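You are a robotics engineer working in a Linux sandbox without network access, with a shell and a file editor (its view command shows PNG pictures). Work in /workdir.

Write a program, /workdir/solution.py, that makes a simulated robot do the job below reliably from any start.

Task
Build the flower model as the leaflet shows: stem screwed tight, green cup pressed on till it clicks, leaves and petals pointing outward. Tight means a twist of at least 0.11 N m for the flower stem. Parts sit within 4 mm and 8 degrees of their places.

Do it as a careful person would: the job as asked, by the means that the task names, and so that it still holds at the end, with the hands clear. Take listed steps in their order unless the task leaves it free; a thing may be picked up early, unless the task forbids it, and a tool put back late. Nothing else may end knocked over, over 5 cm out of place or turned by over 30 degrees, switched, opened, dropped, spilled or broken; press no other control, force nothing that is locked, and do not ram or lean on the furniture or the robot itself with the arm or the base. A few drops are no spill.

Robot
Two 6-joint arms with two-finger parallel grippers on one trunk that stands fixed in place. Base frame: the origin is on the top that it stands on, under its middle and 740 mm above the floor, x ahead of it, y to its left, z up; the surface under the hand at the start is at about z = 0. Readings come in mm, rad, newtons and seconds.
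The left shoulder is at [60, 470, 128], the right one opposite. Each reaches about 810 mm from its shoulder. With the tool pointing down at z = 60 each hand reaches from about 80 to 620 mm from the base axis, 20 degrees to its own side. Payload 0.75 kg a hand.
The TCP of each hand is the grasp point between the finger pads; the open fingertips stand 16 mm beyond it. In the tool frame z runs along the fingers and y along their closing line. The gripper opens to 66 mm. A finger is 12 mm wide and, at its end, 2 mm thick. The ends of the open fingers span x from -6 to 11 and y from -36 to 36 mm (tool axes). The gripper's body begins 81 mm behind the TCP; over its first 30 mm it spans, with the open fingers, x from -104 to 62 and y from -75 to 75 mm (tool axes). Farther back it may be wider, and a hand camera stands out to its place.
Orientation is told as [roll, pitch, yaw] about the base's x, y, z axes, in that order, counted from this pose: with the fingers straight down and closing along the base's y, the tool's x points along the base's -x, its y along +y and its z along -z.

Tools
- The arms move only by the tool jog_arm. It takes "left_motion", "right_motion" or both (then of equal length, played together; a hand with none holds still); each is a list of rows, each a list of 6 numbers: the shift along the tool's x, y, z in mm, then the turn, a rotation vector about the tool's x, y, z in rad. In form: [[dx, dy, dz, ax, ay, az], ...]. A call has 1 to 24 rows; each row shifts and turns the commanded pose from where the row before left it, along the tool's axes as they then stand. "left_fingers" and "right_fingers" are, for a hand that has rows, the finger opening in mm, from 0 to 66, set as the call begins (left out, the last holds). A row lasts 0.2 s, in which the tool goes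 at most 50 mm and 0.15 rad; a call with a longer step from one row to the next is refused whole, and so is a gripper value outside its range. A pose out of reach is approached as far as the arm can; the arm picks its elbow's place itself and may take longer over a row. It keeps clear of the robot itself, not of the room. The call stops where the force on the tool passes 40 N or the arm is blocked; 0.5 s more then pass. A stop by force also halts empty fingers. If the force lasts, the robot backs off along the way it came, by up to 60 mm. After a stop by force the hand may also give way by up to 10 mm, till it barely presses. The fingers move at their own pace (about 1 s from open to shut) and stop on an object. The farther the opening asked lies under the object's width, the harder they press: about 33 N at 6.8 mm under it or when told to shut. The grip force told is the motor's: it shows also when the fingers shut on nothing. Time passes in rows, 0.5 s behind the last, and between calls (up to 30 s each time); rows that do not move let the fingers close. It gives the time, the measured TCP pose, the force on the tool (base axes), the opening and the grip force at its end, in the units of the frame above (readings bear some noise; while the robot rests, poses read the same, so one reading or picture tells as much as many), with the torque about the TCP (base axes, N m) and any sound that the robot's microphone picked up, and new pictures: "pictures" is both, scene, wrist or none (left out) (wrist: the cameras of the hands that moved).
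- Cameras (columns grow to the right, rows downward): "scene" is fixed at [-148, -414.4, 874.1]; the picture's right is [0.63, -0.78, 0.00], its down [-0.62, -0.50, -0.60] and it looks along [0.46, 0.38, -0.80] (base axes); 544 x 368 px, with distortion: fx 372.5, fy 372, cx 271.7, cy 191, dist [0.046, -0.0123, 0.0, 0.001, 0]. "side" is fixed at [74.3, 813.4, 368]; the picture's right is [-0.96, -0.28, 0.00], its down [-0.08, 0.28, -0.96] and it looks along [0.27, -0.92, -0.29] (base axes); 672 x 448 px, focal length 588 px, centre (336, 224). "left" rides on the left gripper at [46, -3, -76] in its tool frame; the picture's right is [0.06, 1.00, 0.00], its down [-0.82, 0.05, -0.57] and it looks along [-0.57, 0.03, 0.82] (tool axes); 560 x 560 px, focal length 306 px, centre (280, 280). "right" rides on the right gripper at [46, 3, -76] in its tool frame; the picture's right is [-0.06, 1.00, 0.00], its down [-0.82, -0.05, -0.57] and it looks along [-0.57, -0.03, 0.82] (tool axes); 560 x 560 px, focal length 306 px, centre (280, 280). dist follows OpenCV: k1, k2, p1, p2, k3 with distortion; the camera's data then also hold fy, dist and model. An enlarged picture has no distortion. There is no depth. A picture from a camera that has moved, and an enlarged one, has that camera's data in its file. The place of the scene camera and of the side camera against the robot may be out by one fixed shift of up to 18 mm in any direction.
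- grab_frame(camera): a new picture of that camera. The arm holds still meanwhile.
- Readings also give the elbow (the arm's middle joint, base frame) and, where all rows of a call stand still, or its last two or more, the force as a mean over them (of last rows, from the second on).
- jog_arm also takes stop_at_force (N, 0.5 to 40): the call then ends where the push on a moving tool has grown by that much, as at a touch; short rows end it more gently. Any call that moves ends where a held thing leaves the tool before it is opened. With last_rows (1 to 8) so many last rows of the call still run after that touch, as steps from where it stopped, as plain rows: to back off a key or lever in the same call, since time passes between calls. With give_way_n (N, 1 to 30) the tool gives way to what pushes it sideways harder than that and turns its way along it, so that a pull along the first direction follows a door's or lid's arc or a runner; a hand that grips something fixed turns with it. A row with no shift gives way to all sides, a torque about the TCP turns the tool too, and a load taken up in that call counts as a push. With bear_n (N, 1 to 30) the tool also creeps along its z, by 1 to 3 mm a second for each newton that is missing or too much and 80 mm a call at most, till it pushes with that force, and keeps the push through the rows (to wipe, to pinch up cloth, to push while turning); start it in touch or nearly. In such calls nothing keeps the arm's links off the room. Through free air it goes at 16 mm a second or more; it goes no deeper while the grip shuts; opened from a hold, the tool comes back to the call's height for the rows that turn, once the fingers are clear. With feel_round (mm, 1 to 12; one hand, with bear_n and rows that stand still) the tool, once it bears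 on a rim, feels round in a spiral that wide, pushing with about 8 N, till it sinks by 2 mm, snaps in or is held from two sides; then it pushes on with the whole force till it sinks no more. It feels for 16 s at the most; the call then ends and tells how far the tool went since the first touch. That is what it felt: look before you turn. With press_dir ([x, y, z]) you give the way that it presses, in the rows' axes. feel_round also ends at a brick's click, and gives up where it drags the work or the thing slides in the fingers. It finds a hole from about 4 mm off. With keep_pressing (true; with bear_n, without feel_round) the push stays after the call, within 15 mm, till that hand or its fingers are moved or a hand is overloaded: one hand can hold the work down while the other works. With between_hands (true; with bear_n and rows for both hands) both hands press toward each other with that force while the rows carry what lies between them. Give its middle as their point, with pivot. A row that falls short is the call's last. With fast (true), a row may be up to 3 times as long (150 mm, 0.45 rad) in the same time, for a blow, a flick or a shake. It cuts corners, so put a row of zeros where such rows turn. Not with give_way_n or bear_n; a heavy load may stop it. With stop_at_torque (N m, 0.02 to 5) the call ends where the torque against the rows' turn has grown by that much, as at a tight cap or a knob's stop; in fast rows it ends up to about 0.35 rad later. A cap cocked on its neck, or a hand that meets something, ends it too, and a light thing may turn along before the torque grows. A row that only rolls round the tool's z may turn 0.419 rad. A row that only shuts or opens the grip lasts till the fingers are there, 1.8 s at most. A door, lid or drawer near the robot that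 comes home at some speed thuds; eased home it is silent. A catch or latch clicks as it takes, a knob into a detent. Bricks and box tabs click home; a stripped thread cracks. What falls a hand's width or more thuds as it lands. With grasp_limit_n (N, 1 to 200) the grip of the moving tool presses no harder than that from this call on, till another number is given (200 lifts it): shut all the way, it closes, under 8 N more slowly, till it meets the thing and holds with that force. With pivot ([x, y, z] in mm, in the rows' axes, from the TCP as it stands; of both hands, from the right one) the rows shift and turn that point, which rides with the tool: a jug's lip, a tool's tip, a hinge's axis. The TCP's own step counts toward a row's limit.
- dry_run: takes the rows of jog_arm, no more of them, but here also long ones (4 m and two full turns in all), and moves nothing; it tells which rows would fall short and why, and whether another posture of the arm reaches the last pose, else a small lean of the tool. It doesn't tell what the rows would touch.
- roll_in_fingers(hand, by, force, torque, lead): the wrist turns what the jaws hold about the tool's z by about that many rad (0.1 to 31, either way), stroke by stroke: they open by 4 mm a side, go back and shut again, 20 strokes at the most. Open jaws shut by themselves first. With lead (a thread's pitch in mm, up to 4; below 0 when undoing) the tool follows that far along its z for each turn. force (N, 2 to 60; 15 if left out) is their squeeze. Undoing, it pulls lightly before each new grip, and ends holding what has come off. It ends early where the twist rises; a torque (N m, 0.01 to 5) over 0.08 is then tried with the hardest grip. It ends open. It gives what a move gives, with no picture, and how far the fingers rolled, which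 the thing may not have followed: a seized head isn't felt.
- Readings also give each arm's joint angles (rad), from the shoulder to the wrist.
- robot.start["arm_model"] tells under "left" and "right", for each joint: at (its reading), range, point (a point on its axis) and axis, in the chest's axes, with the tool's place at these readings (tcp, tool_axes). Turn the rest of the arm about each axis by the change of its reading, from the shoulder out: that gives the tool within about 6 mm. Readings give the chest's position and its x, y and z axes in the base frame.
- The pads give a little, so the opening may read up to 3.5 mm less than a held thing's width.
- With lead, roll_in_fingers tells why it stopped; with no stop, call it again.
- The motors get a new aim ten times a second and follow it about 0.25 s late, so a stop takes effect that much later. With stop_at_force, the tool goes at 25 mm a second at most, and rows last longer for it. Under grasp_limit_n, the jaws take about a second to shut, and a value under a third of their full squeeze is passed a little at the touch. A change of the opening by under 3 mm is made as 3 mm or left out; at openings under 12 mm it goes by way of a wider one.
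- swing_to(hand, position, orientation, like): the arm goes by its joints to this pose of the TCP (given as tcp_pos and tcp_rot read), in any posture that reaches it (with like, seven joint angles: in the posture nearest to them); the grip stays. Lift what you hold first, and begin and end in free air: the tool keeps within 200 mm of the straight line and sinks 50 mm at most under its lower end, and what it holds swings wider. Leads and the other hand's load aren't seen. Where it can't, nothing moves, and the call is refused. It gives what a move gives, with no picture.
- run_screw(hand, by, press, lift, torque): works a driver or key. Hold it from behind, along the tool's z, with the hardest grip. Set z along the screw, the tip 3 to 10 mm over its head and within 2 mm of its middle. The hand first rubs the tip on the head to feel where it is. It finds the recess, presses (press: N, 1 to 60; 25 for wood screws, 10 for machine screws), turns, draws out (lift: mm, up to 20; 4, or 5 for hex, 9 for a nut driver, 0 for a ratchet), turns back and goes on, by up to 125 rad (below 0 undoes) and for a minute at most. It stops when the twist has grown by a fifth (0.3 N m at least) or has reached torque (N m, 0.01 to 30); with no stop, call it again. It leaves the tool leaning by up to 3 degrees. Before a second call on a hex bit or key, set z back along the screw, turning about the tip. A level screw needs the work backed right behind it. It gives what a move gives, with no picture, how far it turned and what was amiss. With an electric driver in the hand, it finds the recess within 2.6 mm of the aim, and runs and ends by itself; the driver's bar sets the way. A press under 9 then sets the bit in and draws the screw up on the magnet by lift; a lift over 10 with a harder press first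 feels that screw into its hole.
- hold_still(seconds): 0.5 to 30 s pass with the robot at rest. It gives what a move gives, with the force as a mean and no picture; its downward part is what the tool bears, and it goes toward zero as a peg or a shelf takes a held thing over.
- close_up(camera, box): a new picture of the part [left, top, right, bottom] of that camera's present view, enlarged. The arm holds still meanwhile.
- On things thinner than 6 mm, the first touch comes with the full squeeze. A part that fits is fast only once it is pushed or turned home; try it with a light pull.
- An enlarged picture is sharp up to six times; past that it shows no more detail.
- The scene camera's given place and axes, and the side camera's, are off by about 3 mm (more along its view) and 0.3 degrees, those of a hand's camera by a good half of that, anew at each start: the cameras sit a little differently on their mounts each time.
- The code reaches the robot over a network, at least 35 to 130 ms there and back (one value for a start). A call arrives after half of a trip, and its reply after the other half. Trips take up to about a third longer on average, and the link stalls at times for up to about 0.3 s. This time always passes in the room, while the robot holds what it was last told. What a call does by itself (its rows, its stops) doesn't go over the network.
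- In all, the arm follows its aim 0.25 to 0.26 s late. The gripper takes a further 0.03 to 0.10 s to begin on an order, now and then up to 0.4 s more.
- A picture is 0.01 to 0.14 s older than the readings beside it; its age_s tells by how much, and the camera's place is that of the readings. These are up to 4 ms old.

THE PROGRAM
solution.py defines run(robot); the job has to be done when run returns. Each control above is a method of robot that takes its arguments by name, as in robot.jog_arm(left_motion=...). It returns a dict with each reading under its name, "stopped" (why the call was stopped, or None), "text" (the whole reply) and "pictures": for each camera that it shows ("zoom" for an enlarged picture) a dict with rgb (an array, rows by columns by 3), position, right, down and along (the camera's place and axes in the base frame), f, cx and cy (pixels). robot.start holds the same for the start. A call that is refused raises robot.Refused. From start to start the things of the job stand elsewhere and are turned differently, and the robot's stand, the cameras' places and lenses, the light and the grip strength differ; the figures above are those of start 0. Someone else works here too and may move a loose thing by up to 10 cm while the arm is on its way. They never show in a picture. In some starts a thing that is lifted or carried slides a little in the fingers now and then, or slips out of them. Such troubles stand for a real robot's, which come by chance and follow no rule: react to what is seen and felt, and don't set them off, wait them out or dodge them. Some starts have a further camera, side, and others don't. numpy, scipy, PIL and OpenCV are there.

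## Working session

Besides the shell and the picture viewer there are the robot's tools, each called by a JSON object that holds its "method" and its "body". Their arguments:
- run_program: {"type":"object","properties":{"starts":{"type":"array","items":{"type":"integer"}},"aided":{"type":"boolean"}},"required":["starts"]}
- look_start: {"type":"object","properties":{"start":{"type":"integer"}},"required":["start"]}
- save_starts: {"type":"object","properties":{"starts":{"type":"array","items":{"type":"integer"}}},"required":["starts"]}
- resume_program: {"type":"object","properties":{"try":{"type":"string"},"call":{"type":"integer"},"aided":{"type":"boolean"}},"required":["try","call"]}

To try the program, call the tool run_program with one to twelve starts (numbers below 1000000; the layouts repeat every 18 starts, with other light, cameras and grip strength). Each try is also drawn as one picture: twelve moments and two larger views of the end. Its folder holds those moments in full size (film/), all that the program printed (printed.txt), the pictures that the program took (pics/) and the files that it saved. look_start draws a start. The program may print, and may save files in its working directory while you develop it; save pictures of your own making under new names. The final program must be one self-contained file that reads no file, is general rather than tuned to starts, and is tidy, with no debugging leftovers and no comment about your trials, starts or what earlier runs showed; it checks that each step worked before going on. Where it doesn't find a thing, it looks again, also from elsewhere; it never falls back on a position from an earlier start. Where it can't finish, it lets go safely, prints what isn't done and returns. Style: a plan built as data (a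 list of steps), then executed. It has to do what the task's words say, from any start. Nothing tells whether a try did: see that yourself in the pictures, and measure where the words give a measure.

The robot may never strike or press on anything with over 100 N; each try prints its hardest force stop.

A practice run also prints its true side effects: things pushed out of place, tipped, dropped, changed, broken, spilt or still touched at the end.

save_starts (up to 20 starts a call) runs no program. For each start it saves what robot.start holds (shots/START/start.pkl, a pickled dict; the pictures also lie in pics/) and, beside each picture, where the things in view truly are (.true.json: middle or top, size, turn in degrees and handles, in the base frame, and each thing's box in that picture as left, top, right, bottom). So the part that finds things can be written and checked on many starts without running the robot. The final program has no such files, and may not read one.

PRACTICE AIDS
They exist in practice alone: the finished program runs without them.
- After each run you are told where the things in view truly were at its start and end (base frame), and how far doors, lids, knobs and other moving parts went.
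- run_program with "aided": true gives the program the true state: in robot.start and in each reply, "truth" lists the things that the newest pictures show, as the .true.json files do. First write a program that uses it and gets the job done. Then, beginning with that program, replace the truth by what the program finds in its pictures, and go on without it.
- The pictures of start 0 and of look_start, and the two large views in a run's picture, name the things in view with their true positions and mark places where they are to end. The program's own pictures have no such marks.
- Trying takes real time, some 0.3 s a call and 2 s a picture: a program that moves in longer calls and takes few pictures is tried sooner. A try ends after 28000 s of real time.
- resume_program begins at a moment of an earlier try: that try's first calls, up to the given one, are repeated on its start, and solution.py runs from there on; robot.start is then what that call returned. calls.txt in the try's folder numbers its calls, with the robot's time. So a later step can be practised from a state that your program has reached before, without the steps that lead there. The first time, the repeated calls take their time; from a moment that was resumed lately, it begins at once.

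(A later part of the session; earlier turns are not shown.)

```bash
cd /workdir && ls && wc -l src/* dev/* && cat src/a_geom.py src/b_shape.py src/c_parts.py
```

```text
dev
mont.py
pics
runs
shots
solution.py
src
start0
v
      97 src/a_geom.py
     113 src/b_shape.py
     135 src/c_parts.py
     242 src/d_vision.py
     248 src/e_arm.py
      87 src/f_find.py
     218 src/g_room.py
      85 src/h_choose.py
     217 src/i_survey.py
     169 src/j_handle.py
     232 src/k_build.py
      44 src/l_plan.py
       0 dev/__pycache__
      30 dev/cupm.py
      27 dev/env.py
       1 dev/err0.pkl
      26 dev/err13.pkl
      10 dev/err7.pkl
      12 dev/exp.py
      91 dev/exp_old.py
      69 dev/hook.py
      40 dev/k.pkl
       4 dev/last.sh
      33 dev/leaf.pkl
      16 dev/lg.py
      12 dev/m_base.py
      20 dev/m_base2.py
      11 dev/m_col.py
      18 dev/m_cov.py
      17 dev/m_cup.py
      14 dev/m_err.py
      17 dev/m_err2.py
      44 dev/m_fing.py
       8 dev/m_fr.py
      21 dev/m_k.py
      14 dev/m_k2.py
      27 dev/m_lag.py
      11 dev/m_lay.py
      11 dev/m_leaflet.py
      52 dev/m_multi.py
      24 dev/m_multi2.py
      18 dev/m_petal.py
      37 dev/m_rest.py
      22 dev/m_rest2.py
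      13 dev/m_rests.py
      29 dev/m_tray.py
      18 dev/m_tray2.py
      17 dev/off.py
      55 dev/petal.pkl
      32 dev/petal2.pkl
      52 dev/shapes0.py
    1134 dev/st_cal.pkl
    1148 dev/st_leaf.pkl
    1153 dev/st_stem.pkl
       0 dev/survey
      24 dev/t_find.py
      39 dev/t_hand.py
      31 dev/t_plan.py
       0 dev/views
      63 dev/vis.py
      97 dev/xlib.py
    6549 totalwc: dev/__pycache__: Is a directory
wc: dev/survey: Is a directory
wc: dev/views: Is a directory
```

```bash
cd /workdir && cat src/d_vision.py src/e_arm.py
```

```text
# ----------------------------------------------------------------------------
# Vision: a shape's pose is found by drawing its outline onto the edges in a picture.
# ----------------------------------------------------------------------------
def hue_chroma(rgb):
    r, g, b = rgb[..., 0], rgb[..., 1], rgb[..., 2]
    level = (r + g + b) / 3 + 8
    u, v = (r - g) / level, ((r + g) / 2 - b) / level
    return np.arctan2(v, u) / DEG, np.hypot(u, v)


PAINT_TABLE = np.array([p or (0, 999, -1, 9, np.nan) for p in PAINTS.values()], float)


def likeness(hue, chroma, paint):
    """0..1: how well colours agree with a paint (an index, or an array of them)."""
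    centre, width, least, most = (PAINT_TABLE[paint, k] for k in range(4))
    return (ramp(width - np.abs(wrap(hue - centre, 360)), -7, 7)
            * ramp(chroma - least, -0.05, 0.05) * ramp(most - chroma, -0.08, 0.08))


class Picture:
    """A picture without distortion. Its eye is the camera's pose in the frame that fits work in."""

    def __init__(self, data, eye, gains=(1, 1, 1), screens=()):
        self.rgb = np.asarray(data["rgb"], np.float32) * np.asarray(gains, np.float32)
        self.f, self.centre = data["f"], np.array([data["cx"], data["cy"]])
        self.size = np.array(self.rgb.shape[1::-1])
        self.eye, self.screens = eye, list(screens)
        self.blurred, self.colours = {}, None

    def project(self, points):
        """Pixels of points that are given in the camera's frame."""
        return self.centre + self.f * points[..., :2] / np.maximum(points[..., 2:], 1.0)

    def pixels(self, points):
        return self.project(put(inv(self.eye), points))

    def rays(self, uv):
        uv = (np.asarray(uv, float) - self.centre) / self.f
        return np.concatenate([uv, np.ones_like(uv[..., :1])], -1) @ self.eye[:3, :3].T

    def on_level(self, uv, z):
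        ray = self.rays(uv)
        return self.eye[:3, 3] + ray * (z - self.eye[2, 3]) / np.minimum(ray[..., 2:], -1e-3)

    def inside(self, uv, margin=0):
        return np.all((uv > margin) & (uv < self.size - margin), axis=-1)

    def sample(self, uv, blur=0.8):
        if blur not in self.blurred:
            self.blurred[blur] = cv2.GaussianBlur(self.rgb, (0, 0), blur)
        uv = (uv - 0.5).astype(np.float32)
        return cv2.remap(self.blurred[blur], uv[..., 0], uv[..., 1], cv2.INTER_LINEAR,
                         borderMode=cv2.BORDER_REPLICATE)

    def mask(self, paint):
        if self.colours is None:
            self.colours = hue_chroma(cv2.GaussianBlur(self.rgb, (0, 0), 1.0))
        return likeness(*self.colours, PAINT[paint]) > 0.5

    def triangles(self, shape, T):
        """Pixels, depths and paints of the faces that the camera sees from the front."""
        T = inv(self.eye) @ T
        points = put(T, shape.points)
        keep = shape.facing(T) & (points[shape.faces, 2].min(1) > 4)
        faces = shape.faces[keep]
        return self.project(points)[faces], points[faces, 2], shape.paint[keep]

    def cover(self, placed):
        """The pixels that these (shape, pose) pairs cover."""
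        return filled([corners for item in placed for corners in self.triangles(*item)[0]], self.rgb.shape[:2])


def filled(triangles, size):
    canvas = np.zeros(size, np.uint8)
    for corners in np.clip((np.array(triangles) - 0.5) * 16, -1e6, 1e6).astype(np.int32):
        cv2.fillConvexPoly(canvas, corners, 1, shift=4)
    return canvas > 0


def grown(mask, by):
    side = 2 * max(int(round(by)), 1) + 1
    return cv2.dilate(mask.astype(np.uint8), cv2.getStructuringElement(cv2.MORPH_ELLIPSE, (side, side))) > 0


def surface_at(uv, triangles):
    """Depth and paint of the nearest face at each pixel."""
    corners, depths, paints = triangles
    low, high = corners.min(1), corners.max(1)
    near = np.nonzero(np.all((high > uv.min(0)) & (low < uv.max(0)), axis=1))[0]
    low, high = low[near], high[near]
    i, j = np.nonzero((uv[:, :1] >= low[:, 0]) & (uv[:, :1] <= high[:, 0])
                      & (uv[:, 1:] >= low[:, 1]) & (uv[:, 1:] <= high[:, 1]))
    j = near[j]
    d = corners[j] - uv[i, None]
    share = np.roll(d[..., 0], -1, 1) * np.roll(d[..., 1], -2, 1) - np.roll(d[..., 1], -1, 1) * np.roll(d[..., 0], -2, 1)
    hit = np.all(share <= 0, axis=1) & (share.sum(1) < -1e-9)
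    i, j, share = i[hit], j[hit], share[hit]
    z = share.sum(1) / (share / depths[j]).sum(1)
    order = np.argsort(-z)
    depth, paint = np.full(len(uv), np.inf), np.zeros(len(uv), int)
    depth[i[order]], paint[i[order]] = z[order], paints[j[order]]
    return depth, paint


def joined(triangle_sets):
    return [np.concatenate(column) for column in zip(*triangle_sets)]


Outline = namedtuple("Outline", "ends share points uv normals inner outer")


def outline(picture, shape, T, screen, count):
    """About count points on the shape's visible outline, with the paints on both sides."""
    local = inv(picture.eye) @ T
    points = put(local, shape.points)
    edges = shape.outline_edges(local)
    edges = edges[points[edges, 2].min(1) > 10]
    ends = picture.project(points)[edges]
    keep = np.all((ends.max(1) > 0) & (ends.min(1) < picture.size), axis=1)
    edges, ends = edges[keep], ends[keep]
    length = np.linalg.norm(ends[:, 1] - ends[:, 0], axis=1) + 1e-9
    if length.sum() < 20:
        return None
    total = np.cumsum(length)
    spacing = max(total[-1] / (2 * count), 2.0)
    at = np.arange(spacing / 2, total[-1], spacing)
    k = np.searchsorted(total, at)
    edges, share = edges[k], (1 - (total[k] - at) / length[k])[:, None]
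    along = (ends[k, 1] - ends[k, 0]) / length[k, None]
    normals = np.c_[-along[:, 1], along[:, 0]]
    spots = points[edges[:, 0]] * (1 - share) + points[edges[:, 1]] * share
    uv = picture.project(spots)
    own = picture.triangles(shape, T)
    depth, paint = surface_at(np.vstack([uv - normals, uv + normals]), own)
    inner, outer = np.split(paint, 2)
    keep = (picture.inside(uv, 4) & (depth[len(uv):] > spots[:, 2] * (1 - 3 / picture.f) - 1.5)
            & (inner != outer) & (inner != PAINT["air"]) & (inner != PAINT["blank"]))
    if screen:
        margin = 0.012 * picture.f
        probes = np.vstack([uv, uv + margin * normals, uv - margin * normals])
        keep &= surface_at(probes, screen)[0].reshape(3, -1).min(0) > spots[:, 2] - 1.0
    if keep.sum() < 6:
        return None
    spots = shape.points[edges[:, 0]] * (1 - share) + shape.points[edges[:, 1]] * share
    return Outline(*(column[keep] for column in (edges, share, spots, uv, normals, inner, outer)))


def find_edges(picture, line, reach):
    """For each outline point: how far along its normal the matching edge lies, and how well it matches."""
    stride = 1 if reach <= 12 else 2 if reach <= 26 else 4
    half = int(reach / stride) + 4
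    offsets = np.arange(-half, half + 1) * float(stride)
    uv = line.uv[:, None] + offsets[:, None] * line.normals[:, None]
    side = line.normals[:, None, ::-1] * [1.2 * stride, -1.2 * stride]
    rgb = sum(picture.sample(uv + k * side, 0.7 * stride) for k in (-1, 0, 1)) / 3
    inner, outer = (rgb[:, :-6] + rgb[:, 1:-5]) / 2, (rgb[:, 5:-1] + rgb[:, 6:]) / 2
    slope = np.linalg.norm(rgb[:, 4:-2] - rgb[:, 2:-4], axis=2)
    light_in, light_out = inner.mean(2) + 10, outer.mean(2) + 10
    contrast = 2 * np.linalg.norm(inner - outer, axis=2) / (light_in + light_out)
    p_in, p_out = line.inner[:, None], line.outer[:, None]
    c_in, c_out = hue_chroma(inner), hue_chroma(outer)
    brighter = np.log(light_in / light_out)
    order = np.nan_to_num(np.sign(PAINT_TABLE[p_in, 4] - PAINT_TABLE[p_out, 4]))
    grey = PAINT_TABLE[p_in, 1] > 180
    alike = np.abs(PAINT_TABLE[p_in, 0] - PAINT_TABLE[p_out, 0]) < 45
    unknown = np.isnan(PAINT_TABLE[p_out, 4])
    beyond = np.where(unknown, 1 - 0.7 * likeness(*c_out, p_in), likeness(*c_out, p_out))
    order = np.where(unknown, np.where(grey, np.sign(PAINT_TABLE[p_in, 4] - 4), 0),
                     np.where(grey | alike | (p_out == PAINT["hole"]), order, 0))
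    match = (likeness(*c_in, p_in) * beyond * contrast / (contrast + 0.25) * ramp(contrast, 0.05, 0.12)
             * np.where(order == 0, 1, ramp(order * brighter, -0.02, 0.1)))
    before, here, after = slope[:, :-2], slope[:, 1:-1], slope[:, 2:]
    offsets, match = offsets[4:-4], match[:, 1:-1] * (here >= before) * (here > after)
    match *= picture.inside(uv[:, 4:-4], 2)
    best = np.argmax(match * (1 - 0.6 * (offsets / (reach + stride)) ** 2) ** 2, axis=1)
    row = np.arange(len(best))
    before, here, after = before[row, best], here[row, best], after[row, best]
    fine = 0.5 * (before - after) / np.minimum(before - 2 * here + after, -1e-6)
    return offsets[best] + stride * np.clip(fine, -1, 1), match[row, best]


def edge_rows(picture, T, points, normals):
    """Pixels of shape points, and how they move along the normals with a small step of the pose."""
    local = inv(picture.eye) @ T
    spots = put(local, points)
    depth = spots[:, 2:]
    pull = picture.f / depth * np.c_[normals, -np.sum(normals * spots[:, :2], 1) / depth[:, 0]] @ local[:3, :3]
    return picture.project(spots), np.c_[pull, np.cross(points, pull)]


# score: the share of the visible outline that lies on a matching edge; seen: its number of points
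Fit = namedtuple("Fit", "pose score seen information")


def belief(T, shifts, turns, frame=None, about=(0, 0, 0)):
    """Information matrix for steps of T: spreads along and about a frame's axes at a point of the shape."""
    R = (T if frame is None else frame)[:3, :3].T @ T[:3, :3]
    lever = np.cross(np.eye(3), np.asarray(about, float)).T
    A = np.block([[R, R @ lever], [np.zeros((3, 3)), R]])
    A /= np.r_[np.broadcast_to(shifts, 3), np.broadcast_to(turns, 3)][:, None]
    return A.T @ A


def fit(pictures, shape, T, reach=6.0, prior=None, others=(), count=160, finest=0.0, expected=None):
    """Refine pose T, which may be out by reach mm. prior says how firmly the expected pose is believed."""
    expected = T if expected is None else expected
    prior = belief(T, 40, 0.6, about=shape.middle) if prior is None else prior
    screens = [joined([p.triangles(*o) for o in around]) if around else None
               for p in pictures for around in [p.screens + list(others)]]
    result, last_rounds = Fit(T, 0.0, 0, prior), 2
    while last_rounds:
        found, least = [], True
        for picture, screen in zip(pictures, screens):
            line = outline(picture, shape, T, screen, count)
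            if line is None:
                continue
            scale = picture.f / np.median(put(inv(picture.eye) @ T, line.points)[:, 2])
            floor = max(3.0, 0.7 * scale, finest * scale)
            least &= reach * scale <= floor
            span = min(max(reach * scale, floor), 70)
            offset, match = find_edges(picture, line, span)
            found.append((picture, line, line.uv + offset[:, None] * line.normals, match, span, floor))
        if not found:
            return Fit(T, 0.0, 0, prior)
        for tight in (0.6, 0.4, 0.3):
            H, g, good, seen = prior.copy(), prior @ gap_between(T, expected), 0.0, 0
            for picture, line, target, match, span, floor in found:
                uv, J = edge_rows(picture, T, line.points, line.normals)
                miss = np.sum((target - uv) * line.normals, axis=1)
                weight = ramp(match, 0.05, 0.45) / (1 + (miss / (tight * span)) ** 2) ** 2
                weight *= min(1.0, 40 / len(miss)) / (0.2 * span) ** 2
                H, g = H + J.T @ (J * weight[:, None]), g + J.T @ (weight * miss)
                good += np.sum(ramp(match, 0.05, 0.2) * ramp(np.abs(miss), 0.8 * floor, 0.4 * floor))
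                seen += len(miss)
            T = T @ step_of(np.linalg.solve(H, g))
        result = Fit(T, good / seen, seen, H)
        reach *= 0.62
        last_rounds -= least
    return result


# ----------------------------------------------------------------------------
# Arms. Joints: waist, shoulder, elbow, forearm roll, wrist pitch, wrist roll.
# ----------------------------------------------------------------------------
LOWEST = np.array([-2.9, -1.5, 0.38, -2.6, 0.25, -2.9])
HIGHEST = np.array([2.9, 1.38, 2.8, 2.6, 2.15, 2.9])
STIFFNESS = np.array([300, 300, 300, 30, 30, 10]) * 1000.0


def about_y(angle):
    c, s = math.cos(angle), math.sin(angle)
    return np.array([[c, 0, s], [0, 1, 0], [-s, 0, c]])


def about_z(angle):
    c, s = math.cos(angle), math.sin(angle)
    return np.array([[c, -s, 0], [s, c, 0], [0, 0, 1]])


def loads(q):
    """Rough gravity moments on shoulder, elbow and wrist."""
    return np.array([math.sin(q[1]) + 0.83 * math.sin(q[1] + q[2]), math.sin(q[1] + q[2]),
                     math.sin(q[1] + q[2] + q[4])])


def lags(q):
    """How far each joint's command has to lead it when it moves down, and when it moves up."""
    shoulder, _, wrist = loads(q)
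    return (np.array([-0.18, -1.38 * shoulder, -0.78, -0.21, -0.32 - 0.25 * wrist, -0.22]) * DEG,
            np.array([0.18, 0.35 - 0.52 * shoulder, 0.11, 0.21, 0.16 - 0.25 * wrist, 0.22]) * DEG)


class Arm:
    """Poses are those of the true tool. errors holds what has been learnt about the readings."""

    def __init__(self, robot, side):
        self.robot, self.side = robot, side
        model = robot.start["arm_model"][side]
        points = np.array(model["point"])
        self.shoulder = points[1] + robot.start["chest position"]
        self.links = norm(points[3] - points[1]), norm(points[5] - points[3]), norm(model["tcp"] - points[5])
        self.errors = np.zeros(9)
        self.read(robot.start)
        self.aim = self.q + np.mean(lags(self.q), axis=0)
        eye = robot.start["pictures"][side]
        self.mount = inv(self.frames(self.q)[2]) @ eye_of(eye)
        self.gains, self.push = np.ones(3), 0.0

    def read(self, reply):
        R = Rotation.from_euler("xyz", reply[self.side + "_tcp_rot"]).as_matrix() @ DOWN
        self.q = self.joints(pose(R, reply[self.side + "_tcp_pos"]))
        self.gap, self.reply = reply[self.side + "_finger_gap"], reply

    def frames(self, q):
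        """Elbow, wrist and tool for these joint angles."""
        waist = about_z(q[0])
        forearm = waist @ about_y(q[1] + q[2])
        elbow = self.shoulder + self.links[0] * (waist @ about_y(q[1]))[:, 2]
        wrist = elbow + self.links[1] * forearm[:, 2]
        R = forearm @ about_z(q[3]) @ about_y(q[4]) @ about_z(q[5])
        return elbow, wrist, pose(R, wrist + self.links[2] * R[:, 2])

    def joints(self, T):
        upper, fore, hand = self.links
        wrist = T[:3, 3] - hand * T[:3, 2] - self.shoulder
        out, span = math.hypot(*wrist[:2]), norm(wrist)
        bend = math.acos(max(-1, min(1, (span ** 2 - upper ** 2 - fore ** 2) / (2 * upper * fore))))
        lift = math.atan2(out, wrist[2]) - math.atan2(fore * math.sin(bend), upper + fore * math.cos(bend))
        R = (about_z(heading(wrist)) @ about_y(lift + bend)).T @ T[:3, :3]
        return np.array([heading(wrist), lift, bend, math.atan2(R[1, 2], R[0, 2]),
                         math.acos(max(-1, min(1, R[2, 2]))), math.atan2(R[2, 1], -R[2, 0])])

    def deviation(self, q, errors):
        off = errors[:6].copy()
        off[[1, 2, 4]] += errors[6:] * loads(q)
        return off

    def tool(self, q, errors=None):
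        return self.frames(q + self.deviation(q, self.errors if errors is None else errors))[2]

    @property
    def pose(self):
        return self.tool(self.q)

    @property
    def eye(self):
        return self.pose @ self.mount

    def solve(self, T):
        """The readings at which the tool truly is at T."""
        q = self.joints(T)
        return q - self.deviation(q - self.deviation(q, self.errors), self.errors)

    def room(self, q):
        """How far (rad) these joint angles keep from their limits."""
        return min(np.min(q - LOWEST), np.min(HIGHEST - q))

    def call(self, control, **arguments):
        reply = getattr(self.robot, control)(**arguments)
        self.read(reply)
        return reply

    def rows(self, aims):
        """Pairs of a joint command and the row that leads to it."""
        rows = []
        for last, aim in zip([self.aim] + aims, aims):
            pieces, excess = 1, 2
            while excess > 1:
                steps = np.linspace(last, aim, pieces + 1)
                tools = [self.frames(q)[2] for q in steps]
                gaps = [gap_between(A, B) for A, B in zip(tools, tools[1:])]
                excess = max(np.abs(aim - last).max() / pieces / 0.2,
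                             *(max(norm(gap[:3]) / 48, norm(gap[3:]) / 0.145) for gap in gaps))
                pieces = math.ceil(pieces * excess)
            rows += zip(steps[1:], (gap.tolist() for gap in gaps))
        return rows

    def jog(self, rows, fingers=None, **options):
        if fingers is not None:
            options[self.side + "_fingers"] = float(np.clip(fingers, 0, 66))
        return self.call("jog_arm", **{self.side + "_motion": rows}, **options)

    def bend(self, force, at):
        """How far the joints' commands have to lead for a point of the tool to push with this force."""
        spot = lambda q: put(self.frames(q)[2], at)
        return np.array([spot(self.q + d) - spot(self.q) for d in np.eye(6) * 1e-4]) @ force / 1e-4 / STIFFNESS

    def follow(self, path, fingers=None, free=True, push=0.0, **options):
        """Go through these readings, leading each joint by its lag. Tells whether nothing stopped the arm."""
        anchor, aim, way, aims = self.q, self.aim - self.push, np.zeros(6), []
        for k, q in enumerate(path):
            moving = np.abs(q - anchor) > 0.05 * DEG
            way, anchor = np.where(moving, np.sign(q - anchor), way), np.where(moving, q, anchor)
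            down, up = lags(q)
            aim = np.where(way == 0, aim, anchor + np.where(way > 0, up, down))
            aims.append(aim + self.push + (push - self.push) * min(1, (k + 1) / min(len(path), 3)))
        rows, self.push = self.rows(aims), push
        for k in range(0, len(rows), 24):
            reply = self.jog([row for _, row in rows[k:k + 24]], fingers, **options)
            self.aim, fingers = rows[k:k + 24][-1][0], None
            if reply["stopped"]:
                self.aim, self.push = self.q, 0.0
                return False
        if free and not np.any(push):
            down, up = lags(self.q)
            likely = np.where(way == 0, np.clip(self.aim, self.q + down, self.q + up),
                              self.q + np.where(way > 0, up, down))
            self.aim = self.aim + 0.7 * (likely - self.aim)
        return True

    def line(self, A, B, step=20.0):
        gap = gap_between(A, B)
        count = int(max(norm(gap[:3]), 330 * norm(gap[3:])) / step) + 1
        return [self.solve(blend(A, B, k / count)) for k in range(1, count + 1)]

    def move(self, T, step=20.0, **options):
        return self.follow(self.line(self.pose, T, step), **options)

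    def settle(self, T, within=1.0, tries=3):
        for _ in range(tries):
            gap = gap_between(self.pose, T)
            if norm(gap[:3]) < within and norm(gap[3:]) < within * 0.8 * DEG:
                break
            self.move(T)

    def fingers(self, gap, **options):
        return self.jog([[0] * 6], gap, **options)

    def picture(self, data):
        screens = [(finger_shape(self.gap), self.pose)]
        return Picture(data, self.eye, self.gains, screens)

    def look(self, points=None, margin=12.0):
        """A picture by the hand's camera; enlarged round these points, if any are given."""
        if points is None:
            return self.picture(self.robot.grab_frame(camera=self.side)["pictures"][self.side])
        lens = self.robot.start["pictures"][self.side]
        size = lens["rgb"].shape[0]
        local = put(inv(self.eye), np.reshape(points, (-1, 3)))
        depth = np.maximum(local[:, 2:], 20)
        uv = np.clip([lens["cx"], lens["cy"]] + lens["f"] * local[:, :2] / depth, 0, size)
        side = int(np.clip(np.ptp(uv, axis=0).max() + 2 * margin * lens["f"] / np.median(depth), size / 6, size))
        left, top = np.clip((uv.min(0) + uv.max(0) - side) / 2, 0, size - side).astype(int).tolist()
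        reply = self.robot.close_up(camera=self.side, box=[left, top, left + side, top + side])
        return self.picture(reply["pictures"]["zoom"])

    def learn_camera(self, data):
        """The grey fingers show the camera's colour cast, and where it sits against them."""
        picture, T = self.picture(data), self.pose
        pixels = picture.rgb[~grown(~picture.cover(picture.screens), 12)]
        low, high = np.percentile(pixels.mean(1), [25, 70])
        grey = pixels[(pixels.mean(1) >= low) & (pixels.mean(1) <= high)].mean(0)
        self.gains = self.gains * np.clip(grey.mean() / grey * [0.985, 0.99, 1.025], 0.8, 1.25)
        picture = Picture(data, self.eye, self.gains)
        found = fit([picture], finger_shape(self.gap), T, 5, belief(T, 1.8, 0.15 * DEG, about=self.mount[:3, 3]))
        if found.score > 0.3:
            self.mount = inv(found.pose) @ self.eye


def eye_of(data):
    U, _, V = np.linalg.svd(np.array([data["right"], data["down"], data["along"]]).T)
    return pose(U @ V, data["position"])


class Bearings:
    """A Kalman filter over both arms' reading errors and the poses of the base and the cup."""

    def __init__(self, arms):
        self.arms, self.marks = arms, []
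        self.spread = np.diag(np.r_[np.tile([1.2] * 6 + [0.5] * 3, 2) * DEG, np.ones(12)] ** 2)

    def block(self, kind):
        return slice(18, 24) if kind is BASE else slice(24, 30)

    def loosen(self, thing, shifts, turns):
        """The thing may have moved by about this much."""
        k = self.block(thing.kind)
        self.spread[k, k] += np.diag(np.r_[shifts, turns] ** 2)

    def mark(self, thing, shifts, turns):
        k = self.block(thing.kind)
        self.marks.append(thing)
        self.spread[k], self.spread[:, k] = 0, 0
        self.loosen(thing, shifts, turns)

    def unmark(self, thing):
        self.marks = [mark for mark in self.marks if mark is not thing]

    def sight(self, arm, thing, found):
        seen = inv(arm.eye) @ found.pose
        H, first = np.zeros((6, 30)), 9 * self.arms.index(arm)
        H[:, self.block(thing.kind)] = np.eye(6)
        for k, nudge in enumerate(np.eye(9) * 1e-4):
            H[:, first + k] = -gap_between(found.pose, arm.tool(arm.q, arm.errors + nudge) @ arm.mount @ seen) / 1e-4
        noise = (np.linalg.inv(found.information)
                 + np.linalg.inv(belief(found.pose, 0.35, 0.12 * DEG, about=(inv(seen))[:3, 3])))
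        miss = gap_between(thing.pose, found.pose)
        weight = np.linalg.inv(H @ self.spread @ H.T + noise)
        gain = self.spread @ H.T @ weight
        change = gain @ miss
        self.spread = self.spread - gain @ H @ self.spread
        self.spread = (self.spread + self.spread.T) / 2
        for k, each in enumerate(self.arms):
            each.errors = each.errors + change[9 * k:9 * k + 9]
        for mark in self.marks:
            mark.pose = mark.pose @ step_of(change[self.block(mark.kind)])
        return miss @ weight @ miss
```

```bash
cd /workdir && cat src/a_geom.py src/b_shape.py src/c_parts.py
```

```text
import math
from collections import namedtuple
from functools import lru_cache

import cv2
import numpy as np
from scipy.spatial import ConvexHull, cKDTree
from scipy.spatial.transform import Rotation

# ----------------------------------------------------------------------------
# Geometry. Poses are 4 x 4 matrices, lengths are mm, angles are rad.
# ----------------------------------------------------------------------------
DEG = math.pi / 180
X, Y, Z = np.eye(3)
DOWN = np.diag([-1.0, 1.0, -1.0])


def rot(vector):
    return cv2.Rodrigues(np.asarray(vector, float))[0]


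def rotvec(R):
    return Rotation.from_matrix(R[:3, :3]).as_rotvec()


def pose(R=np.eye(3), p=(0, 0, 0)):
    T = np.eye(4)
    T[:3, :3], T[:3, 3] = R, p
    return T


def shift(*p):
    return pose(p=np.ravel(p))


def turn(axis, angle):
    return pose(rot(np.asarray(axis) * angle))


def inv(T):
    return pose(T[:3, :3].T, -T[:3, :3].T @ T[:3, 3])


def put(T, points):
    return np.asarray(points, float) @ T[:3, :3].T + T[:3, 3]


def step_of(d):
    """The pose that six numbers (shift, rotation vector) stand for."""
    return pose(rot(d[3:]), d[:3])


def gap_between(A, B):
    """B as seen from A, as six numbers."""
    D = inv(A) @ B
    return np.r_[D[:3, 3], rotvec(D)]


def blend(A, B, share):
    return A @ step_of(gap_between(A, B) * share)


def norm(v):
    return float(np.linalg.norm(v))


def unit(v):
    return np.asarray(v, float) / max(norm(v), 1e-9)


def wrap(angle, period=2 * math.pi):
    return (angle + period / 2) % period - period / 2


def heading(v):
    return math.atan2(v[1], v[0])


def angle_between(a, b):
    return math.atan2(norm(np.cross(a, b)), float(np.dot(a, b)))


def swing(a, b):
    """The smallest rotation that takes direction a to direction b."""
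    axis = np.cross(a, b)
    if norm(axis) < 1e-9:
        axis = np.cross(a, X if abs(unit(a)[0]) < 0.9 else Y)
    return rot(unit(axis) * angle_between(a, b))


def tool_pose(p, yaw=0.0, lean=0.0):
    """Fingers down, the camera looking toward yaw; lean tips the fingers that way."""
    return pose(rot(Z * yaw) @ rot(-Y * lean) @ DOWN, p)


def ramp(x, low, high):
    return np.clip((x - low) / (high - low), 0, 1)


# ----------------------------------------------------------------------------
# Shapes: triangle meshes whose faces carry a paint.
# ----------------------------------------------------------------------------
# hue and its half width (degrees), least and most chroma, shade (0 black .. 9 bright)
Paint = namedtuple("Paint", "hue width least most shade")
PAINTS = {
    "air": None,
    "pink": Paint(-8, 30, 0.16, 9, 7),
    "magenta": Paint(-2, 30, 0.25, 9, 4),
    "green": Paint(150, 27, 0.16, 9, 5),
    "green side": Paint(150, 27, 0.16, 9, 3),
    "lime": Paint(115, 22, 0.2, 9, 7),
    "lime side": Paint(115, 24, 0.2, 9, 4),
    "yellow": Paint(70, 16, 0.72, 9, 7),
    "cream": Paint(85, 45, 0.04, 0.42, 6),
    "label": Paint(82, 25, 0.2, 0.8, 8),
    "wood": Paint(58, 25, 0.18, 0.9, 6),
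    "felt": Paint(0, 999, -1, 0.3, 3),
    "paper": Paint(0, 999, -1, 0.25, 8),
    "steel": Paint(0, 999, -1, 0.3, 8),
    "slate": Paint(0, 999, -1, 0.3, 2),
    "finger": Paint(0, 999, -1, 0.3, 1),
    "hole": Paint(0, 999, -1, 9, 0),
    "blank": None,
}
PAINT = {name: k for k, name in enumerate(PAINTS)}


def loft(rings, paint, caps=None):
    """Skin over rings that run anticlockwise about the way from the first to the last."""
    rings = np.asarray(rings, float)
    m, n = rings.shape[:2]
    bands = [paint] * (m - 1) if isinstance(paint, str) else list(paint)
    first, last = caps or (bands[0], bands[-1])
    a = np.arange(n)
    b = (a + 1) % n
    faces, paints = [], []
    for k, band in enumerate(bands):
        lo, hi = k * n, (k + 1) * n
        faces += [np.c_[lo + a, lo + b, hi + b], np.c_[lo + a, hi + b, hi + a]]
        paints += [band] * (2 * n)
    top = (m - 1) * n
    faces += [np.c_[b, a, np.full(n, m * n)], np.c_[top + a, top + b, np.full(n, m * n + 1)]]
    paints += [first] * n + [last] * n
    points = np.vstack([rings.reshape(-1, 3), rings[0].mean(0), rings[-1].mean(0)])
    return points, np.vstack(faces), np.array([PAINT[name] for name in paints])


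def circle(r, z, n=20, at=(0, 0)):
    a = np.arange(n) * 2 * math.pi / n
    return np.c_[at[0] + r * np.cos(a), at[1] + r * np.sin(a), np.full(n, z)]


def oblong(hx, hy, z, r=0.0):
    """A rectangle of these half sizes, its corners rounded by r."""
    points = []
    for k, (sx, sy) in enumerate(((1, 1), (-1, 1), (-1, -1), (1, -1))):
        for a in (np.array([0, 30, 60, 90]) + 90 * k) * DEG if r else [0]:
            points.append([sx * (hx - r) + r * math.cos(a), sy * (hy - r) + r * math.sin(a), z])
    return np.array(points)


def lathe(profile, paint, caps=None, n=20):
    return loft([circle(r, z, n) for r, z in profile], paint, caps)


def decal(ring, paint):
    """A flat patch that faces up."""
    k = np.arange(1, len(ring) - 1)
    return np.asarray(ring, float), np.c_[0 * k, k, k + 1], np.full(len(k), PAINT[paint])


def moved(T, piece):
    return put(T, piece[0]), piece[1], piece[2]


class Shape:
    def __init__(self, *pieces):
        starts = np.cumsum([0] + [len(p[0]) for p in pieces])
        self.points = np.vstack([p[0] for p in pieces])
        self.faces = np.vstack([p[1] + s for p, s in zip(pieces, starts)])
        self.paint = np.concatenate([p[2] for p in pieces])
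        corner = self.points[self.faces]
        self.normals = np.cross(corner[:, 1] - corner[:, 0], corner[:, 2] - corner[:, 0])
        self.levels = np.einsum("ij,ij->i", self.normals, corner[:, 0])
        self.edges = np.stack([self.faces, np.roll(self.faces, -1, 1)], 2).reshape(-1, 2)
        self.owner = np.repeat(np.arange(len(self.faces)), 3)
        owners = {tuple(e): f for e, f in zip(self.edges.tolist(), self.owner)}
        self.other = np.array([owners.get((b, a), -1) for a, b in self.edges.tolist()])
        self.middle = (self.points.min(0) + self.points.max(0)) / 2
        self.radius = np.linalg.norm(self.points - self.middle, axis=1).max()

    def cloud(self, spacing):
        """Points all over the surface, about this far apart."""
        spots = []
        for a, b, c in self.points[self.faces]:
            n = int(max(norm(b - a), norm(c - a), norm(c - b)) / spacing) + 1
            i, j = np.triu_indices(n + 1)
            spots.append(a + np.outer(i / n, b - a) + np.outer(1 - j / n, c - a))
        spots = np.vstack(spots)
        return spots[np.unique(np.round(spots / spacing), axis=0, return_index=True)[1]]

    def facing(self, T):
        """Which faces look toward a camera in whose frame the shape stands at T."""
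        return self.normals @ inv(T)[:3, 3] > self.levels

    def outline_edges(self, T):
        front = self.facing(T)
        shown = front[self.owner] & (self.paint[self.owner] != PAINT["blank"])
        rim = (self.other < 0) | ~front[self.other]
        return self.edges[shown & (rim | (self.paint[self.owner] < self.paint[self.other]))]


# ----------------------------------------------------------------------------
# The kit. A part's origin is where it sits on its seat; z is up, x is along a blade.
# ----------------------------------------------------------------------------
def slot_mark(T):
    return moved(T, decal(oblong(3.3, 7.3, 0.02), "hole"))


def base_shapes():
    body = lathe([(65, -BASE_THICK), (65.7, -3), (65.1, -0.8), (63.5, 0)], "slate", n=48)
    stud = lathe([(3.9, 0), (3.9, 11), (3.1, 12)], "steel")
    label = moved(shift(47, 0, 0), decal(oblong(6.05, 26.05, 0.1), "label"))
    return Shape(body, stud, label, *map(slot_mark, LEAF_SEATS)), Shape(label)


def tray_shape():
    holders = [(x, y, 17, 12) for x, y in ((-85, 356), (0, 356), (85, 356), (-45, 236), (45, 236), (50, -265.5),
                                           (115, -265.5))] + [(-28, -291, 14, 14), (-93, -250, 11, 100.5)]
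    return Shape(decal(oblong(*TRAY_HALF, 0), "felt"),
                 loft([oblong(*(TRAY_HALF + 5), z) for z in (-TRAY_TOP, -0.1)], "blank"),
                 *(moved(shift(x, y, 0), loft([oblong(hx, hy, z) for z in (0, 15)], "wood"))
                   for x, y, hx, hy in holders))


def cup_shape():
    fifth = ((63.0, 0), (62.55, 18), (75.8, 34.3), (76.5, 36), (75.8, 37.7), (62.55, 54))
    rim = np.array([rot(Z * (72 * k + a) * DEG) @ X * r for k in range(5) for r, a in fifth])
    return Shape(loft([rim - 15 * Z, rim], "green side", ("green side", "green")),
                 lathe([(16, -CUP_FOOT), (16, -23), (60, -15.1)], "blank"),
                 lathe([(14, 0), (14, BOSS)], "blank", ("blank", "lime"), 24),
                 decal(circle(5.3, BOSS + 0.02), "hole"), *map(slot_mark, PETAL_SEATS),
                 *(moved(T, decal(circle(3.3, 0.02, 16), "hole")) for T in STAMEN_SEATS))


def bladed_shapes(stations, block_paint, blade_paint):
    """A block with a tab and a blade. Stations are x, z and half width."""
    block = loft([oblong(4 + r, 7 + r, z, r) for r, z in ((0.5, 0.1), (1.5, 0.7), (2, 2), (2, 17), (1.5, 18.3),
                                                          (0.5, 18.9))], block_paint)
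    across = np.linspace(-1, 1, 7)
    tops = [np.c_[np.full(7, x), w * across, z + 0.007 * (w * across) ** 2] for x, z, w in stations]
    blade = loft([np.vstack([top - 2.7 * Z, top[::-1]]) for top in tops], blade_paint)
    tab = loft([oblong(2.7, 6.8, z) for z in (-14, 0.5)], block_paint)
    bare = Shape(block, blade)
    return Shape(block, blade, tab), bare, bare


def turned_shapes(profile, paints, *firsts):
    """A round part: whole, and from each of these points of its profile on."""
    return [Shape(lathe(profile[k:], paints[k:])) for k in (0, *firsts)]


def finger_shape(gap):
    pieces = []
    for side in (1, -1):
        rings = []
        for z, back, front, inner, outer in ((-62, -29.7, 23.2, 7.9, 39.5), (16, -1.4, 8.45, -0.05, 2.15)):
            low, high = sorted((side * (gap / 2 + inner), side * (gap / 2 + outer)))
            rings.append([[front, high, z], [back, high, z], [back, low, z], [front, low, z]])
        pieces.append(loft(rings, "finger", ("blank", "finger")))
        pieces.append(moved(shift(14, side * (gap / 2 + 42), 0),
                            loft([oblong(14, 30, z) for z in (-66, -47)], "blank")))
    return Shape(*pieces)


def grip(z, yaw=0.0, lean=0.0, x=0.0):
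    """The tool's pose in a part's frame, with the middle of the fingertips at (x, 0, z). Angles are degrees."""
    return tool_pose([x, 0, z], yaw * DEG, lean * DEG) @ shift(-TIPS)


def blade_grips(behind, over):
    """On the block's sides, the camera behind the block or over the blade. The hand leans toward the blade by these."""
    return [Grip(grip(5 + 0.15 * max(out - 10, 0), yaw, out if yaw else -out, -0.1 * max(out - 5, 0)), 14.0,
                 0.6 * bool(yaw) + (out / 30) ** 2) for yaw, outward in ((0, behind), (180, over)) for out in outward]


def round_grips(z, width, leans, cost=0.0, yaws=(0,)):
    return [Grip(grip(z + (z < 5) * 5.5 * math.sin(lean * DEG), yaw, lean), width, cost + (lean / 35) ** 2 + 0.3 * (lean < 0))
            for lean in leans for yaw in yaws]


class Kind:
    """bare: the shape without what a seat hides. patch: the piece that has the telling paint.
    depth: how far it sinks into or onto its seat. period: the turn about z after which it is the same, or 0.
    rests: roll and pitch (degrees) in which it may be found, and how high its lowest point is then.
    grips: those by which it can be seated. other_grips only serve to lay it down anew."""

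    def __init__(self, name, count, shapes, paint, depth, period, rests, grips=(), other_grips=()):
        self.name, self.count, self.paint, self.depth, self.period = name, count, paint, depth, period
        self.shape, self.bare, self.patch = shapes
        self.rests, self.grips, self.all_grips = rests, grips, [*grips, *other_grips]
        self.spins = [turn(Z, a * DEG) for a in range(0, 360, period or 15)]
        self.cloud = self.shape.cloud(5.0 if self.shape.radius < 100 else 12.0)


Grip = namedtuple("Grip", "tool width cost")
TIPS = np.array([3.5, 0, 16])
TRAY_HALF = np.array([149.5, 375])
TRAY_TOP, BASE_THICK, STEM_SHOULDER, CUP_FOOT, BOSS = 8.0, 24.0, 105.0, 36.5, 14.5
STEM_FOOT, SOFT = 0.3, 0.75
LEVEL_LEANS = (70, 85, 100, -70, -85, -100)
CUP_TOP = STEM_FOOT + STEM_SHOULDER + CUP_FOOT
LEAF_SEATS = [turn(Z, a * DEG) @ shift(40, 0, 0) for a in (70, -70)]
PETAL_SEATS = [turn(Z, 72 * k * DEG) @ shift(51, 0, 0) for k in range(5)]
STAMEN_SEATS = [turn(Z, (72 * k + 36) * DEG) @ shift(34, 0, 0) for k in range(5)]

TRAY = Kind("tray", 1, [tray_shape()] * 3, "felt", 0, 360, ())
BOARD = Kind("leaflet", 1, [Shape(moved(turn(Y, -60 * DEG) @ shift(153, 0, 0), decal(oblong(153, 212, 0), "paper")))] * 3,
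             "paper", 0, 360, ())
BASE = Kind("base", 1, [base_shapes()[k] for k in (0, 0, 1)], "label", 0, 360, [(0, 0, 0)])
CUP = Kind("cup", 1, [cup_shape()] * 3, "green", 12, 72, [(0, 0, 0), (0, 22, 0)],
           round_grips(1.5, 28, (0, 10, 20, 30), yaws=range(0, 72, 12)))
STEM = Kind("stem", 1, turned_shapes([(13, 0), (13, 21), (9.5, 41.5), (9, STEM_SHOULDER), (5, STEM_SHOULDER + 0.01),
                                      (5, 116), (4, 117)], ["green"] * 6, 0, 0), "green", 12, 0,
            [(0, 0, 0), (0, 92, 0)], round_grips(65, 18.5, (0, 15, 30, 45, 55)), round_grips(50, 18.5, LEVEL_LEANS))
LEAF = Kind("leaf", 2, bladed_shapes(
    [(5.5, 13.3, 8.1), (12.5, 18.1, 10.2), (19.6, 22.6, 13.9), (27.6, 27.4, 18.2), (36.4, 32.3, 21.3),
     (45.1, 36.9, 22.0), (54.0, 41.1, 20.9), (62.9, 44.8, 18.5), (71.6, 48.2, 14.9), (80.5, 51.1, 10.0),
     (87.6, 53.1, 5.0), (93.7, 54.7, 0.5)], "green", "green"), "green", 14, 360,
    [(0, 3, 1), (0, 35, 0), (45, 30, 0), (-45, 30, 0), (180, -24, 0), (84, -15, 0), (-84, -15, 0)],
    blade_grips((20, 25), (4, 9, 14, 20, 25)), blade_grips(range(-75, 26, 15), range(-75, 26, 15)))
PETAL = Kind("petal", 5, bladed_shapes(
    [(5.5, 12.9, 7.9), (13.5, 16.5, 10.5), (21.7, 20.0, 15.0), (29.7, 23.1, 20.2), (37.7, 25.9, 24.9),
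     (45.8, 28.6, 28.7), (53.8, 31.0, 30.8), (62.0, 33.1, 30.8), (68.3, 34.5, 28.9), (74.0, 35.7, 25.6),
     (78.8, 36.6, 20.9), (82.8, 37.3, 14.6), (85.3, 37.6, 7.7), (86.1, 37.7, 2.1)], "magenta", "pink"), "pink", 14, 360,
    [(0, 3, 1), (0, 26, 0), (40, 22, 0), (-40, 22, 0), (180, -18, 0), (84, -20, 0), (-84, -20, 0)],
    blade_grips(range(-40, 21, 10), range(-40, 21, 10)), blade_grips(range(-70, 21, 15), range(-70, 21, 15)))
PISTIL = Kind("pistil", 1, turned_shapes(
    [(4, -14), (5, -13), (5, 0), (8, 0.01), (12.2, 5.3), (13, 15), (9, 24), (4, 30), (4, 48.7), (8, 52.7), (8, 61.8),
     (5.4, 64)], ["lime"] * 11, 3, 0), "lime", 14, 0, [(0, 0, 0), (0, 96, 0)],
    round_grips(7, 26, (0, 15, 30, 40, 50, 58, -15, -30, -40, -50)), round_grips(12, 26, LEVEL_LEANS))
STAMEN = Kind("stamen", 5, turned_shapes(
    [(2, -14), (3, -13), (3, 0), (5.2, 0.01), (5.2, 2.9), (2.8, 2.91), (2.8, 36), (6.4, 38.5), (6.8, 45), (6.45, 52.2),
     (3, 56)], ["cream"] * 6 + ["yellow"] * 4, 3, 6), "yellow", 14, 0, [(0, 0, 1), (0, 89, 0)],
    round_grips(40, 13.6, (0, 10, 20, 30, 40, 50, -15, -30, -45)), round_grips(45, 13.6, LEVEL_LEANS))
```

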